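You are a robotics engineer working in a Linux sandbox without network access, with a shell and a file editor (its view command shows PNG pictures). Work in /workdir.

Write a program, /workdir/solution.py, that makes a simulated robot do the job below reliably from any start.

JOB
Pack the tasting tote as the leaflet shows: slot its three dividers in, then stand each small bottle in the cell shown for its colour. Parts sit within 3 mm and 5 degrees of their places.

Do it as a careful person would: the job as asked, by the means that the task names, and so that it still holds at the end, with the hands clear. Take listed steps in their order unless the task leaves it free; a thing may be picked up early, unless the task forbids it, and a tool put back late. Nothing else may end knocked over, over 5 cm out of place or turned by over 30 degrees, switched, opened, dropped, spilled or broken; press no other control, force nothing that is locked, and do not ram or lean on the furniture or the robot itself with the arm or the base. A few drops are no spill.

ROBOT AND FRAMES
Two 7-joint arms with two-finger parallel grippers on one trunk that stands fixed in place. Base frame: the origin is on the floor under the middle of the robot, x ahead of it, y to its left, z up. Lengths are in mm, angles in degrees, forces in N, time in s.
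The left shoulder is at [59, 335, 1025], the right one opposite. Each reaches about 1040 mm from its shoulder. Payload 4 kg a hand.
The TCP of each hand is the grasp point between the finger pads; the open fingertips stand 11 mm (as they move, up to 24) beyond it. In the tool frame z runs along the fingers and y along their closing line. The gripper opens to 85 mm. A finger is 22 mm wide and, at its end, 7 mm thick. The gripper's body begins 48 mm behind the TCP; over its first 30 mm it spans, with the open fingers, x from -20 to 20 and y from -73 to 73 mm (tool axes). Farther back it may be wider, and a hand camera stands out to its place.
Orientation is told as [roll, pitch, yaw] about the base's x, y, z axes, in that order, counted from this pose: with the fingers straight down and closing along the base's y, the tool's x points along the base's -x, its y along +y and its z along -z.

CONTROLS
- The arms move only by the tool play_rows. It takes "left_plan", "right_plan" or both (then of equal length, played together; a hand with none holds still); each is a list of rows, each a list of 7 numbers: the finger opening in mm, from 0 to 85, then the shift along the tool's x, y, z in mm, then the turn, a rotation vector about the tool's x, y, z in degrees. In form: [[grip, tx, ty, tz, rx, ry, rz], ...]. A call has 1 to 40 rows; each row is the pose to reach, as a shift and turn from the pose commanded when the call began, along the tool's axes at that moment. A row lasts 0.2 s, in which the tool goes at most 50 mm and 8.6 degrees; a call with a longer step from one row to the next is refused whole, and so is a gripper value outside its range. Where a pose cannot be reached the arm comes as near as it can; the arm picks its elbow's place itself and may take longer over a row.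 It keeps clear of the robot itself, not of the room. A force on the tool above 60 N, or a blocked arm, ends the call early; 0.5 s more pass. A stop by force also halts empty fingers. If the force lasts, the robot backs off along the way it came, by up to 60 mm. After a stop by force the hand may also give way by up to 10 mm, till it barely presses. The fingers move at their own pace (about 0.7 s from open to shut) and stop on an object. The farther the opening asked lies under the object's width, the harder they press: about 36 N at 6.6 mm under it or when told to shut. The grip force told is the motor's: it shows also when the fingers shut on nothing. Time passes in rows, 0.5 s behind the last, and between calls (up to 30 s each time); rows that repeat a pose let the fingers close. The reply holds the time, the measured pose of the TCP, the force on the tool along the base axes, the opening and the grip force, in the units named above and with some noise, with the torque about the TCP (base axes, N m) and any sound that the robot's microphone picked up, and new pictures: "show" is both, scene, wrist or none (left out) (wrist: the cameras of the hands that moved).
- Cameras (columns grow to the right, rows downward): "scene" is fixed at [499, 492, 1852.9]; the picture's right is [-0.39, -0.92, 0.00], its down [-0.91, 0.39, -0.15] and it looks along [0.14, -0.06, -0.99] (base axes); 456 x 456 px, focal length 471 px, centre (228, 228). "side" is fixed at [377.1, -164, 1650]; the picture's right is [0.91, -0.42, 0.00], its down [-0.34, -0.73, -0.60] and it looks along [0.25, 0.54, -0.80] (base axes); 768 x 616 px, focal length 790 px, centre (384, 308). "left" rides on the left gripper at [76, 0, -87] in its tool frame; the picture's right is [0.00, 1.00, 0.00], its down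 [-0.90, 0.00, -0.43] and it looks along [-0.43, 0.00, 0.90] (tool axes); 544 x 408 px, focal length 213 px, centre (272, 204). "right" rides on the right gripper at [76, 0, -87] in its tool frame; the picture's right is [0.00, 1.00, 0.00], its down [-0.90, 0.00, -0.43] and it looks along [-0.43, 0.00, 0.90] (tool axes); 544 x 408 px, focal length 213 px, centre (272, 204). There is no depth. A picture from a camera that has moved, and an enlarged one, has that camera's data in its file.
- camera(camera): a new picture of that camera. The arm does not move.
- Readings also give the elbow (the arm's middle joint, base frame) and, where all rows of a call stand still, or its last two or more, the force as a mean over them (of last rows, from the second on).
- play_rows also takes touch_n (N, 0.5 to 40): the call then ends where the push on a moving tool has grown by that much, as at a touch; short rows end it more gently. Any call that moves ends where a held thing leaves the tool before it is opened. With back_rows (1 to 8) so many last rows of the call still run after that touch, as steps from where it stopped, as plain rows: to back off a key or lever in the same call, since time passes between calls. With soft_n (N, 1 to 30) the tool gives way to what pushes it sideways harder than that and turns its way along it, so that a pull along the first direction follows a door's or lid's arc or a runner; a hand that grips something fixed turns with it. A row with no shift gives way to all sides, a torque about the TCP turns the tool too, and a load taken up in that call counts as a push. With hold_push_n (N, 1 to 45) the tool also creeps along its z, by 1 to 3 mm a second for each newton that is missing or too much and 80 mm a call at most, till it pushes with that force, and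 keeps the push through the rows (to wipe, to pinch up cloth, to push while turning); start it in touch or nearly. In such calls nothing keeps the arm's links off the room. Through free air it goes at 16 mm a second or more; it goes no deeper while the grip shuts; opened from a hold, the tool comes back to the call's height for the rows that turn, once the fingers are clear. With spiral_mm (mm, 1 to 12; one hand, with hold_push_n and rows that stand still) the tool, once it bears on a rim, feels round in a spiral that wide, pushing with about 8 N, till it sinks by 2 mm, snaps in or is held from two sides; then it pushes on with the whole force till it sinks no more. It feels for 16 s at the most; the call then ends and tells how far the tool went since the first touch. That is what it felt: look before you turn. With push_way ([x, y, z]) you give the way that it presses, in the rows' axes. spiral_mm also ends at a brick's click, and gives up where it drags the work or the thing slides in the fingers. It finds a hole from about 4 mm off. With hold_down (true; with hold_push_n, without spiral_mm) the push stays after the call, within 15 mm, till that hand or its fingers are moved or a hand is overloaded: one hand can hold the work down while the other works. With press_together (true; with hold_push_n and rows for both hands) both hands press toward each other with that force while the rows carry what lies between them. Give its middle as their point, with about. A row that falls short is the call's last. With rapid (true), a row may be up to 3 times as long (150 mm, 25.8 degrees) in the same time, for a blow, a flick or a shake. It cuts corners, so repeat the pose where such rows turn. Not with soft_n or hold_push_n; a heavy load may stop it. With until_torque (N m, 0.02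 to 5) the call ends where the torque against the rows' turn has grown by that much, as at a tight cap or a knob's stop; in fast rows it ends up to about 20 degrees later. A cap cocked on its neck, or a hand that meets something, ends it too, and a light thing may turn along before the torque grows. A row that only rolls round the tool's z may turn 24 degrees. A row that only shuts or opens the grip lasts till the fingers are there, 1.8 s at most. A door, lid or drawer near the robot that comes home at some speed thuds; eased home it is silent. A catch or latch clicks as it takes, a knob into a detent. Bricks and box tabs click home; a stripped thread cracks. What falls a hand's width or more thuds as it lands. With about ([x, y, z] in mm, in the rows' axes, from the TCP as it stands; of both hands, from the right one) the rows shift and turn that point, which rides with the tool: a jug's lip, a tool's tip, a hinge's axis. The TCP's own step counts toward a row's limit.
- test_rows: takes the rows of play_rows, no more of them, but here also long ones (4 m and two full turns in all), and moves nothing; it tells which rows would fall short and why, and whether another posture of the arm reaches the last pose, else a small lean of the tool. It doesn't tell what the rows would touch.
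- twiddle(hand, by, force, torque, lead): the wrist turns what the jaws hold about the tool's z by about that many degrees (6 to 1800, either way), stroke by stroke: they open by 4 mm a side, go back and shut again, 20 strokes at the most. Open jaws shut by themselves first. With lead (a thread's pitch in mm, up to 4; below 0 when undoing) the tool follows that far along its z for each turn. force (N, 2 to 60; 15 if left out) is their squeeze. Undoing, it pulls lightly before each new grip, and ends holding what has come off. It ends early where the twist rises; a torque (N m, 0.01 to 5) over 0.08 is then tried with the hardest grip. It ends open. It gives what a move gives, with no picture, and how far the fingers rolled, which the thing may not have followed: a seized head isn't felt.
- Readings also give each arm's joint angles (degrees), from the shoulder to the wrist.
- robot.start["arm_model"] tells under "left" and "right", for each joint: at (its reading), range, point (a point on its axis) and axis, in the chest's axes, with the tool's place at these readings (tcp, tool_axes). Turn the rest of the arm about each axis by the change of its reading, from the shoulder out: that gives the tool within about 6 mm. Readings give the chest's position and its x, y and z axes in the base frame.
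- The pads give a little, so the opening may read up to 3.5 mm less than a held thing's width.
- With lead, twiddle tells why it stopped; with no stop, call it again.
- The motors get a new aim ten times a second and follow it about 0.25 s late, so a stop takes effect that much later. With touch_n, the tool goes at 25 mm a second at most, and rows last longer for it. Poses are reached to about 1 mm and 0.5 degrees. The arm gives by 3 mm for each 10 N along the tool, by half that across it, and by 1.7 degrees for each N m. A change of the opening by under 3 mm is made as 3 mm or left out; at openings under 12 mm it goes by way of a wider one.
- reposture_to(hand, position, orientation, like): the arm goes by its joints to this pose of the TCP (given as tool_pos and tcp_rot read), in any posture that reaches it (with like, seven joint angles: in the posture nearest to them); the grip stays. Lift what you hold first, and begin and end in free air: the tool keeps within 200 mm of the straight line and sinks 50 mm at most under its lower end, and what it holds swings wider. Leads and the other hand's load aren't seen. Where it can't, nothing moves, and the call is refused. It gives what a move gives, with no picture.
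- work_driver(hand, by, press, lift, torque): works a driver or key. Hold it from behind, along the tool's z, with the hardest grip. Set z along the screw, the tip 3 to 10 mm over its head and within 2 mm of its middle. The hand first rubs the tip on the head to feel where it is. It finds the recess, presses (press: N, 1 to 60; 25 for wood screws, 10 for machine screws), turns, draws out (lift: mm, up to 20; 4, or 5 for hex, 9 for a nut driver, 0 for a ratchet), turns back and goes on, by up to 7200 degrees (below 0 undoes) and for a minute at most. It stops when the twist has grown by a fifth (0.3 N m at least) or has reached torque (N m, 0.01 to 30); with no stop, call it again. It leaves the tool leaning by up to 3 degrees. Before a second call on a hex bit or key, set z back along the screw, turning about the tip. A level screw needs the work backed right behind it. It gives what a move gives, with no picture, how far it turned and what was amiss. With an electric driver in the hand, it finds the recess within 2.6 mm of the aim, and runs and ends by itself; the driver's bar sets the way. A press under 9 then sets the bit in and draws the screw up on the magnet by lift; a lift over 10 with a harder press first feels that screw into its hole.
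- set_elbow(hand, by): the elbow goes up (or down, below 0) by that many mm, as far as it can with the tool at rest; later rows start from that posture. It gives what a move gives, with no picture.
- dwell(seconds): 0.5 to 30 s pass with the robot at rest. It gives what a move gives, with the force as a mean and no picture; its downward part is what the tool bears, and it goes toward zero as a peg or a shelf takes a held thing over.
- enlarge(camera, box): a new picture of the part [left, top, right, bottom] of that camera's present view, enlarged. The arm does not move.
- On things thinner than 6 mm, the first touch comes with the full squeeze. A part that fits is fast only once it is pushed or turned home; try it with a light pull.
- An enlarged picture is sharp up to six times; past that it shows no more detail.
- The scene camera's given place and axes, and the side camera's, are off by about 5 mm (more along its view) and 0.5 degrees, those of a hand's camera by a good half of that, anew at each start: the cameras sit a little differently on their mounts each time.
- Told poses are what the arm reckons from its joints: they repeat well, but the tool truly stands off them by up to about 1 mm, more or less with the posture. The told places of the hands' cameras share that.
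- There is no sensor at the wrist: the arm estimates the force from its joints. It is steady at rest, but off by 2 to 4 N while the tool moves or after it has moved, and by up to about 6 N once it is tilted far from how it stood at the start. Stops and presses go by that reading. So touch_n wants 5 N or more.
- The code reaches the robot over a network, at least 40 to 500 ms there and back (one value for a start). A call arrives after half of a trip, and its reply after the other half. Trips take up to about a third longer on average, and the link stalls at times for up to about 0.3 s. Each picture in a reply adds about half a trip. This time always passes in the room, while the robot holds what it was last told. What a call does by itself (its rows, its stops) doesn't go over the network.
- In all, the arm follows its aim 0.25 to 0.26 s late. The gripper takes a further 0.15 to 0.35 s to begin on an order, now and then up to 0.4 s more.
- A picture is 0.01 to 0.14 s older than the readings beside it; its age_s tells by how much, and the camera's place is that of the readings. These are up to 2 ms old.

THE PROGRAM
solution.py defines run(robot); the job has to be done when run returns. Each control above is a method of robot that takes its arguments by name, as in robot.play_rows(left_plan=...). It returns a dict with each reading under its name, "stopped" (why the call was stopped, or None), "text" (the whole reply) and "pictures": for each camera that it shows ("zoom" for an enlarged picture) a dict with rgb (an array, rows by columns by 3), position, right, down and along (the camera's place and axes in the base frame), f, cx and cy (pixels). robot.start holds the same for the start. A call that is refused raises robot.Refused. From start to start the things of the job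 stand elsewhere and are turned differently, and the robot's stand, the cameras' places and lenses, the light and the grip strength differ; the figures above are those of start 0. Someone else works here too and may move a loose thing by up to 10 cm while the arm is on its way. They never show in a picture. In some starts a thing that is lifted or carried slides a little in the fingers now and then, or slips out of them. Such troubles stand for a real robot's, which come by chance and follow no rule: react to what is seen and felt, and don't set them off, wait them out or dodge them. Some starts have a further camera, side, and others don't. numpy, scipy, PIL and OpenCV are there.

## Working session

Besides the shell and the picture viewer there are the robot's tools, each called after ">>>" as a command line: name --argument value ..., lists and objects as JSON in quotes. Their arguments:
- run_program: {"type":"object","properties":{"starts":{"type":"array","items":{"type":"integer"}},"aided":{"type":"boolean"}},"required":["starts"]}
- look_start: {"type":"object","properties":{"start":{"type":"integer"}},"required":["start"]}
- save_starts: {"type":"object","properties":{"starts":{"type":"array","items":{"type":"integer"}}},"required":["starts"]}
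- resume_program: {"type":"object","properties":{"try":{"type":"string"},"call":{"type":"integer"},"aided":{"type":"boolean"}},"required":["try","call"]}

Start 0 reads:
time: 0.0
left_tool_pos: [384.9, 533.5, 1037.2]
left_tcp_rot: [0.1, 0.2, -0.1]
left_contact_force: [0.0, 0.0, 0.0]
left_moment: [0.0, 0.0, 0.0]
left_grip_width: 85.2
left_grip_force: 0.1
left_joint angles: [-10.0, 11.7, 27.3, 96.0, -5.4, 73.7, -141.5]
left_elbow: [145.9, 350.9, 1436.0]
right_tool_pos: [375.9, 14.3, 1103.2]
right_tcp_rot: [0.0, 0.0, 0.0]
right_contact_force: [0.0, 0.0, 0.0]
right_moment: [0.0, 0.0, 0.0]
right_grip_width: 85.2
right_grip_force: 0.2
right_joint angles: [48.1, 21.3, 1.3, 69.4, -0.5, 89.3, 133.1]
right_elbow: [165.9, -219.9, 1417.0]
chest position: [0.0, 0.1, 1024.6]
chest axes: [[1.0, 0.0004, 0.0], [-0.0004, 1.0, 0.0], [0.0, 0.0, 1.0]]
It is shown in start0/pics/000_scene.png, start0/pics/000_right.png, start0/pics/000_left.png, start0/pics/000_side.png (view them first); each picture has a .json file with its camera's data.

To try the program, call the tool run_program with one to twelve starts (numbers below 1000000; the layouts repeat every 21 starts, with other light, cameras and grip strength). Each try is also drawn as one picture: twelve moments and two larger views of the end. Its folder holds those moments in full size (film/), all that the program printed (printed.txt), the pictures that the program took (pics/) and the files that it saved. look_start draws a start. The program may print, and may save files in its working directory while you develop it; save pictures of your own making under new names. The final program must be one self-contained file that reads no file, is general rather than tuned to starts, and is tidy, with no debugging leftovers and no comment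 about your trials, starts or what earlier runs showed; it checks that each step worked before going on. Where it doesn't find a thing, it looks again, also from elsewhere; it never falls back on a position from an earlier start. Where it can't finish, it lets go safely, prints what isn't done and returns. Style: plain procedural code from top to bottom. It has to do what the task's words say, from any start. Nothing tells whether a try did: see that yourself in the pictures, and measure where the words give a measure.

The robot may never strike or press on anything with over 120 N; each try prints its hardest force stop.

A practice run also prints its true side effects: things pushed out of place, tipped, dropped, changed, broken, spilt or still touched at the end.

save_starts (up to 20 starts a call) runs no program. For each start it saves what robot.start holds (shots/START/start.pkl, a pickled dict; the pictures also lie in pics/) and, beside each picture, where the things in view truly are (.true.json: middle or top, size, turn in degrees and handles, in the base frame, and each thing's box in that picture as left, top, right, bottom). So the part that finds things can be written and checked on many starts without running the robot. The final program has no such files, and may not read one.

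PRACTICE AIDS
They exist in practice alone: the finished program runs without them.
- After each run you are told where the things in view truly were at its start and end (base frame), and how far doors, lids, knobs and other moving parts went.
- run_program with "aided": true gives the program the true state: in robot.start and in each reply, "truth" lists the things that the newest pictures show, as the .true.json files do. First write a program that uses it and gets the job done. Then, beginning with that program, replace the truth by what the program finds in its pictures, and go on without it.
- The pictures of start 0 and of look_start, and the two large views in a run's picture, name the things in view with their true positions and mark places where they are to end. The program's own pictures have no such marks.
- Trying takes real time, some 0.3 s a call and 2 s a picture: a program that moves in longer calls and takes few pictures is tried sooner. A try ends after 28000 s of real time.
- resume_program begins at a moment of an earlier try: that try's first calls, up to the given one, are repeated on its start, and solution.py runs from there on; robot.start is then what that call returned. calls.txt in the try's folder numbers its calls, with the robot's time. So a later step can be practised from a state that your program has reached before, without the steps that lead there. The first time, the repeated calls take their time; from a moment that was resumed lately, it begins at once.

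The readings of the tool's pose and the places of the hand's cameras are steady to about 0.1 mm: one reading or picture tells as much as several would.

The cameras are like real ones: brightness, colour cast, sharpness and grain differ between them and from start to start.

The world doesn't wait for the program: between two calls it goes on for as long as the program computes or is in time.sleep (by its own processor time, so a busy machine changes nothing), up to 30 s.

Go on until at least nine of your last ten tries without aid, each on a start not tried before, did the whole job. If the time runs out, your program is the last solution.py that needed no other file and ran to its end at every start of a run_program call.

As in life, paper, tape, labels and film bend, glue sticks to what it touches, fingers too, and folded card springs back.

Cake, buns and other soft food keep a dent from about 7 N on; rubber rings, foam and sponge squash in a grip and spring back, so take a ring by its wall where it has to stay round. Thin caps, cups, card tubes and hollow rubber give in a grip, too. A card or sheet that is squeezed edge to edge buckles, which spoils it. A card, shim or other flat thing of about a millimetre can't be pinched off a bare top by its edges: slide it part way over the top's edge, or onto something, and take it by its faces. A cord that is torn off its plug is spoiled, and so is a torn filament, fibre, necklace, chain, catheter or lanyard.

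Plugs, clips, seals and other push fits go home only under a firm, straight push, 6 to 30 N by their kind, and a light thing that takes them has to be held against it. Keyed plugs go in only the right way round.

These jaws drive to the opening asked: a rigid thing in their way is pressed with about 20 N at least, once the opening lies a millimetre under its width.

```bash
cd /workdir; ls -laR . | head -50; for f in start0/pics/*.json; do echo $f; cat $f; echo; done; nproc; python3 -V
```

```text
.:
total 16
drwxr-xr-x  4 agent agent 4096 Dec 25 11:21 .
drwxr-xr-x 22 root  root  4096 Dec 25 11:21 ..
drwxr-xr-x  2 agent agent 4096 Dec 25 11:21 pics
drwxr-xr-x  3 agent agent 4096 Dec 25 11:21 start0

./pics:
total 8
drwxr-xr-x 2 agent agent 4096 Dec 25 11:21 .
drwxr-xr-x 4 agent agent 4096 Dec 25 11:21 ..

./start0:
total 12
drwxr-xr-x 3 agent agent 4096 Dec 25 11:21 .
drwxr-xr-x 4 agent agent 4096 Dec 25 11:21 ..
drwxr-xr-x 2 agent agent 4096 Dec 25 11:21 pics

./start0/pics:
total 1568
drwxr-xr-x 2 agent agent   4096 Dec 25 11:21 .
drwxr-xr-x 3 agent agent   4096 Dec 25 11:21 ..
-rw-r--r-- 1 agent agent    193 Jan  1  1970 000_left.json
-rw-r--r-- 1 agent agent 356036 Jan  1  1970 000_left.png
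-rw-r--r-- 1 agent agent    194 Jan  1  1970 000_right.json
-rw-r--r-- 1 agent agent 281457 Jan  1  1970 000_right.png
-rw-r--r-- 1 agent agent    196 Jan  1  1970 000_scene.json
-rw-r--r-- 1 agent agent 302759 Jan  1  1970 000_scene.png
-rw-r--r-- 1 agent agent    197 Jan  1  1970 000_side.json
-rw-r--r-- 1 agent agent 635465 Jan  1  1970 000_side.png
start0/pics/000_left.json
{"position": [309.6, 531.9, 1123.9], "right": [0.0016, 1.0, -0.0018], "down": [0.905, -0.0007, 0.4254], "along": [0.4254, -0.0023, -0.905], "f": 213.1, "cx": 272.0, "cy": 204.0, "age_s": 0.069}
start0/pics/000_right.json
{"position": [299.8, 14.4, 1190.9], "right": [-0.0012, 1.0, -0.0024], "down": [0.9031, 0.0021, 0.4294], "along": [0.4294, -0.0017, -0.9031], "f": 213.1, "cx": 272.0, "cy": 204.0, "age_s": 0.089}
start0/pics/000_scene.json
{"position": [499.0, 492.0, 1852.9], "right": [-0.3922, -0.9199, 0.0], "down": [-0.9094, 0.3877, -0.1505], "along": [0.1384, -0.059, -0.9886], "f": 470.8, "cx": 228.0, "cy": 228.0, "age_s": 0.076}
start0/pics/000_side.json
{"position": [377.1, -164.0, 1650.0], "right": [0.9073, -0.4204, 0.0], "down": [-0.3371, -0.7276, -0.5975], "along": [0.2512, 0.5421, -0.8019], "f": 790.4, "cx": 384.0, "cy": 308.0, "age_s": 0.079}
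2
Python 3.13.15
```

View /workdir/start0/pics/000_scene.png

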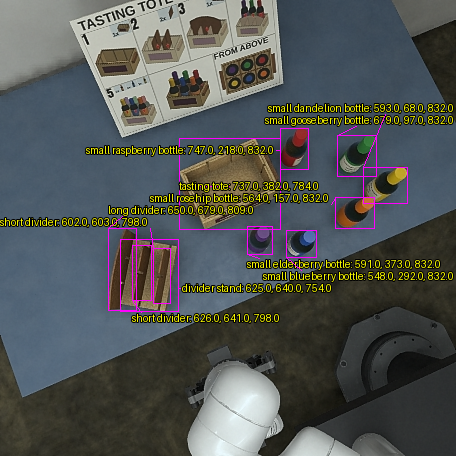

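View /workdir/start0/pics/000_side.png

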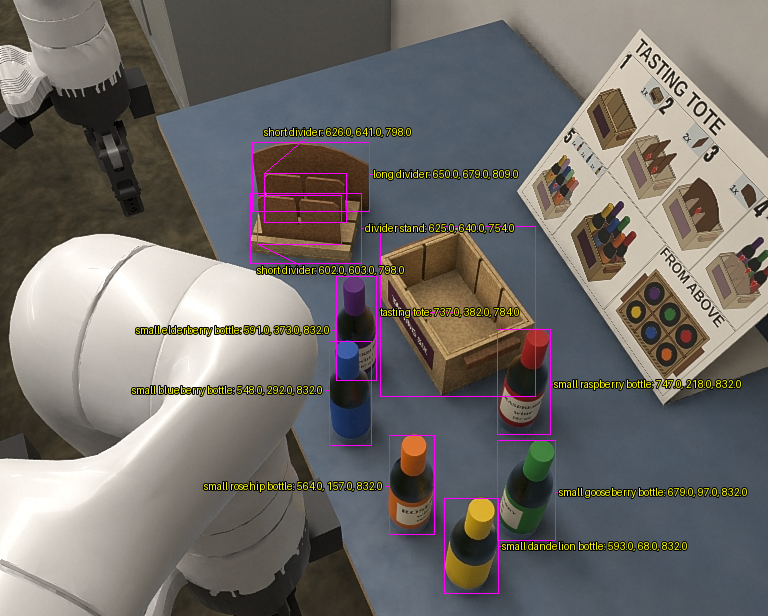

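View /workdir/start0/pics/000_left.png

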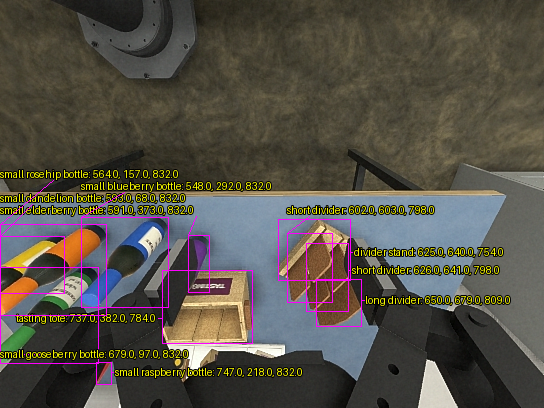

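View /workdir/start0/pics/000_right.png

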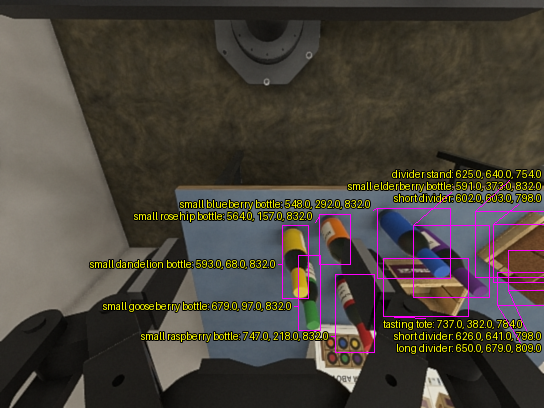

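>>> save_starts --starts '[0,1,2,3,4,5,6,7,8,9,10,11,12,13,14,15,16,17,18,19]'

```text
shots/0: start.pkl, pics/000_scene.true.json, pics/000_right.true.json, pics/000_left.true.json, pics/000_side.true.json
shots/1: start.pkl, pics/000_scene.true.json, pics/000_right.true.json, pics/000_left.true.json, pics/000_side.true.json
shots/2: start.pkl, pics/000_scene.true.json, pics/000_right.true.json, pics/000_left.true.json, pics/000_side.true.json
shots/3: start.pkl, pics/000_scene.true.json, pics/000_right.true.json, pics/000_left.true.json, pics/000_side.true.json
shots/4: start.pkl, pics/000_scene.true.json, pics/000_right.true.json, pics/000_left.true.json, pics/000_side.true.json
shots/5: start.pkl, pics/000_scene.true.json, pics/000_right.true.json, pics/000_left.true.json, pics/000_side.true.json
shots/6: start.pkl, pics/000_scene.true.json, pics/000_right.true.json, pics/000_left.true.json, pics/000_side.true.json
shots/7: start.pkl, pics/000_scene.true.json, pics/000_right.true.json, pics/000_left.true.json, pics/000_side.true.json
shots/8: start.pkl, pics/000_scene.true.json, pics/000_right.true.json, pics/000_left.true.json, pics/000_side.true.json
shots/9: start.pkl, pics/000_scene.true.json, pics/000_right.true.json, pics/000_left.true.json, pics/000_side.true.json
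shots/10: start.pkl, pics/000_scene.true.json, pics/000_right.true.json, pics/000_left.true.json, pics/000_side.true.json
shots/11: start.pkl, pics/000_scene.true.json, pics/000_right.true.json, pics/000_left.true.json, pics/000_side.true.json
shots/12: start.pkl, pics/000_scene.true.json, pics/000_right.true.json, pics/000_left.true.json, pics/000_side.true.json
shots/13: start.pkl, pics/000_scene.true.json, pics/000_right.true.json, pics/000_left.true.json, pics/000_side.true.json
shots/14: start.pkl, pics/000_scene.true.json, pics/000_right.true.json, pics/000_left.true.json, pics/000_side.true.json
shots/15: start.pkl, pics/000_scene.true.json, pics/000_right.true.json, pics/000_left.true.json, pics/000_side.true.json
shots/16: start.pkl, pics/000_scene.true.json, pics/000_right.true.json, pics/000_left.true.json, pics/000_side.true.json
shots/17: start.pkl, pics/000_scene.true.json, pics/000_right.true.json, pics/000_left.true.json, pics/000_side.true.json
shots/18: start.pkl, pics/000_scene.true.json, pics/000_right.true.json, pics/000_left.true.json, pics/000_side.true.json
shots/19: start.pkl, pics/000_scene.true.json, pics/000_right.true.json, pics/000_left.true.json, pics/000_side.true.json
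```

```bash
cd /workdir; ls -R shots | head -40; cat shots/0/pics/*side.true.json
```

```text
shots:
0
1
10
11
12
13
14
15
16
17
18
19
2
3
4
5
6
7
8
9

shots/0:
pics
start.pkl

shots/0/pics:
000_left.json
000_left.png
000_left.true.json
000_right.json
000_right.png
000_right.true.json
000_scene.json
000_scene.png
000_scene.true.json
000_side.json
000_side.png
000_side.true.json

{"time_s": 0.0, "things": [{"name": "tasting tote", "centre": [737.0, 382.0, 784.0], "size": [211.0, 131.0, 88.0], "yaw": -89.0, "tilt": 0, "foot_top_z": [740.0, 828.0], "box": [380, 226, 535, 396]}, {"name": "short divider", "centre": [626.0, 641.0, 798.0], "size": [119.0, 4.0, 100.0], "yaw": -33.0, "tilt": 2, "foot_top_z": [748.0, 848.0], "box": [264, 173, 346, 222]}, {"name": "short divider", "centre": [602.0, 603.0, 798.0], "size": [119.0, 4.0, 100.0], "yaw": -33.0, "tilt": 2, "foot_top_z": [748.0, 848.0], "box": [257, 195, 341, 244]}, {"name": "long divider", "centre": [650.0, 679.0, 809.0], "size": [176.0, 4.0, 122.0], "yaw": -33.0, "tilt": 2, "foot_top_z": [748.0, 870.0], "box": [252, 142, 369, 211]}, {"name": "small elderberry bottle", "centre": [591.0, 373.0, 832.0], "size": [49.0, 49.0, 185.0], "yaw": 7.0, "tilt": 0, "foot_top_z": [740.0, 925.0], "box": [336, 276, 376, 380]}, {"name": "small gooseberry bottle", "centre": [679.0, 97.0, 832.0], "size": [49.0, 49.0, 185.0], "yaw": -126.0, "tilt": 0, "foot_top_z": [740.0, 925.0], "box": [497, 440, 555, 540]}, {"name": "small raspberry bottle", "centre": [747.0, 218.0, 832.0], "size": [49.0, 49.0, 185.0], "yaw": -26.0, "tilt": 0, "foot_top_z": [740.0, 925.0], "box": [497, 329, 550, 434]}, {"name": "small dandelion bottle", "centre": [593.0, 68.0, 832.0], "size": [49.0, 49.0, 185.0], "yaw": 148.0, "tilt": 0, "foot_top_z": [740.0, 925.0], "box":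 [444, 498, 498, 593]}, {"name": "small blueberry bottle", "centre": [548.0, 292.0, 832.0], "size": [49.0, 49.0, 185.0], "yaw": 154.0, "tilt": 0, "foot_top_z": [740.0, 925.0], "box": [329, 341, 371, 445]}, {"name": "small rosehip bottle", "centre": [564.0, 157.0, 832.0], "size": [49.0, 49.0, 185.0], "yaw": 18.0, "tilt": 0, "foot_top_z": [740.0, 925.0], "box": [389, 435, 434, 534]}, {"name": "divider stand", "centre": [625.0, 640.0, 754.0], "size": [119.0, 150.0, 28.0], "yaw": -123.0, "tilt": 0, "foot_top_z": [740.0, 768.0], "box": [250, 193, 361, 263]}]}
```

>>> save_starts --starts '[20,21,22,23,24,25,26,27,28,29,30,31,32,33,34,35,36,37,38,39]'

```text
shots/20: start.pkl, pics/000_scene.true.json, pics/000_right.true.json, pics/000_left.true.json, pics/000_side.true.json
shots/21: start.pkl, pics/000_scene.true.json, pics/000_right.true.json, pics/000_left.true.json, pics/000_side.true.json
shots/22: start.pkl, pics/000_scene.true.json, pics/000_right.true.json, pics/000_left.true.json, pics/000_side.true.json
shots/23: start.pkl, pics/000_scene.true.json, pics/000_right.true.json, pics/000_left.true.json, pics/000_side.true.json
shots/24: start.pkl, pics/000_scene.true.json, pics/000_right.true.json, pics/000_left.true.json, pics/000_side.true.json
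shots/25: start.pkl, pics/000_scene.true.json, pics/000_right.true.json, pics/000_left.true.json, pics/000_side.true.json
shots/26: start.pkl, pics/000_scene.true.json, pics/000_right.true.json, pics/000_left.true.json, pics/000_side.true.json
shots/27: start.pkl, pics/000_scene.true.json, pics/000_right.true.json, pics/000_left.true.json, pics/000_side.true.json
shots/28: start.pkl, pics/000_scene.true.json, pics/000_right.true.json, pics/000_left.true.json, pics/000_side.true.json
shots/29: start.pkl, pics/000_scene.true.json, pics/000_right.true.json, pics/000_left.true.json, pics/000_side.true.json
shots/30: start.pkl, pics/000_scene.true.json, pics/000_right.true.json, pics/000_left.true.json, pics/000_side.true.json
shots/31: start.pkl, pics/000_scene.true.json, pics/000_right.true.json, pics/000_left.true.json, pics/000_side.true.json
shots/32: start.pkl, pics/000_scene.true.json, pics/000_right.true.json, pics/000_left.true.json, pics/000_side.true.json
shots/33: start.pkl, pics/000_scene.true.json, pics/000_right.true.json, pics/000_left.true.json, pics/000_side.true.json
shots/34: start.pkl, pics/000_scene.true.json, pics/000_right.true.json, pics/000_left.true.json, pics/000_side.true.json
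shots/35: start.pkl, pics/000_scene.true.json, pics/000_right.true.json, pics/000_left.true.json, pics/000_side.true.json
shots/36: start.pkl, pics/000_scene.true.json, pics/000_right.true.json, pics/000_left.true.json, pics/000_side.true.json
shots/37: start.pkl, pics/000_scene.true.json, pics/000_right.true.json, pics/000_left.true.json, pics/000_side.true.json
shots/38: start.pkl, pics/000_scene.true.json, pics/000_right.true.json, pics/000_left.true.json, pics/000_side.true.json
shots/39: start.pkl, pics/000_scene.true.json, pics/000_right.true.json, pics/000_left.true.json, pics/000_side.true.json
```

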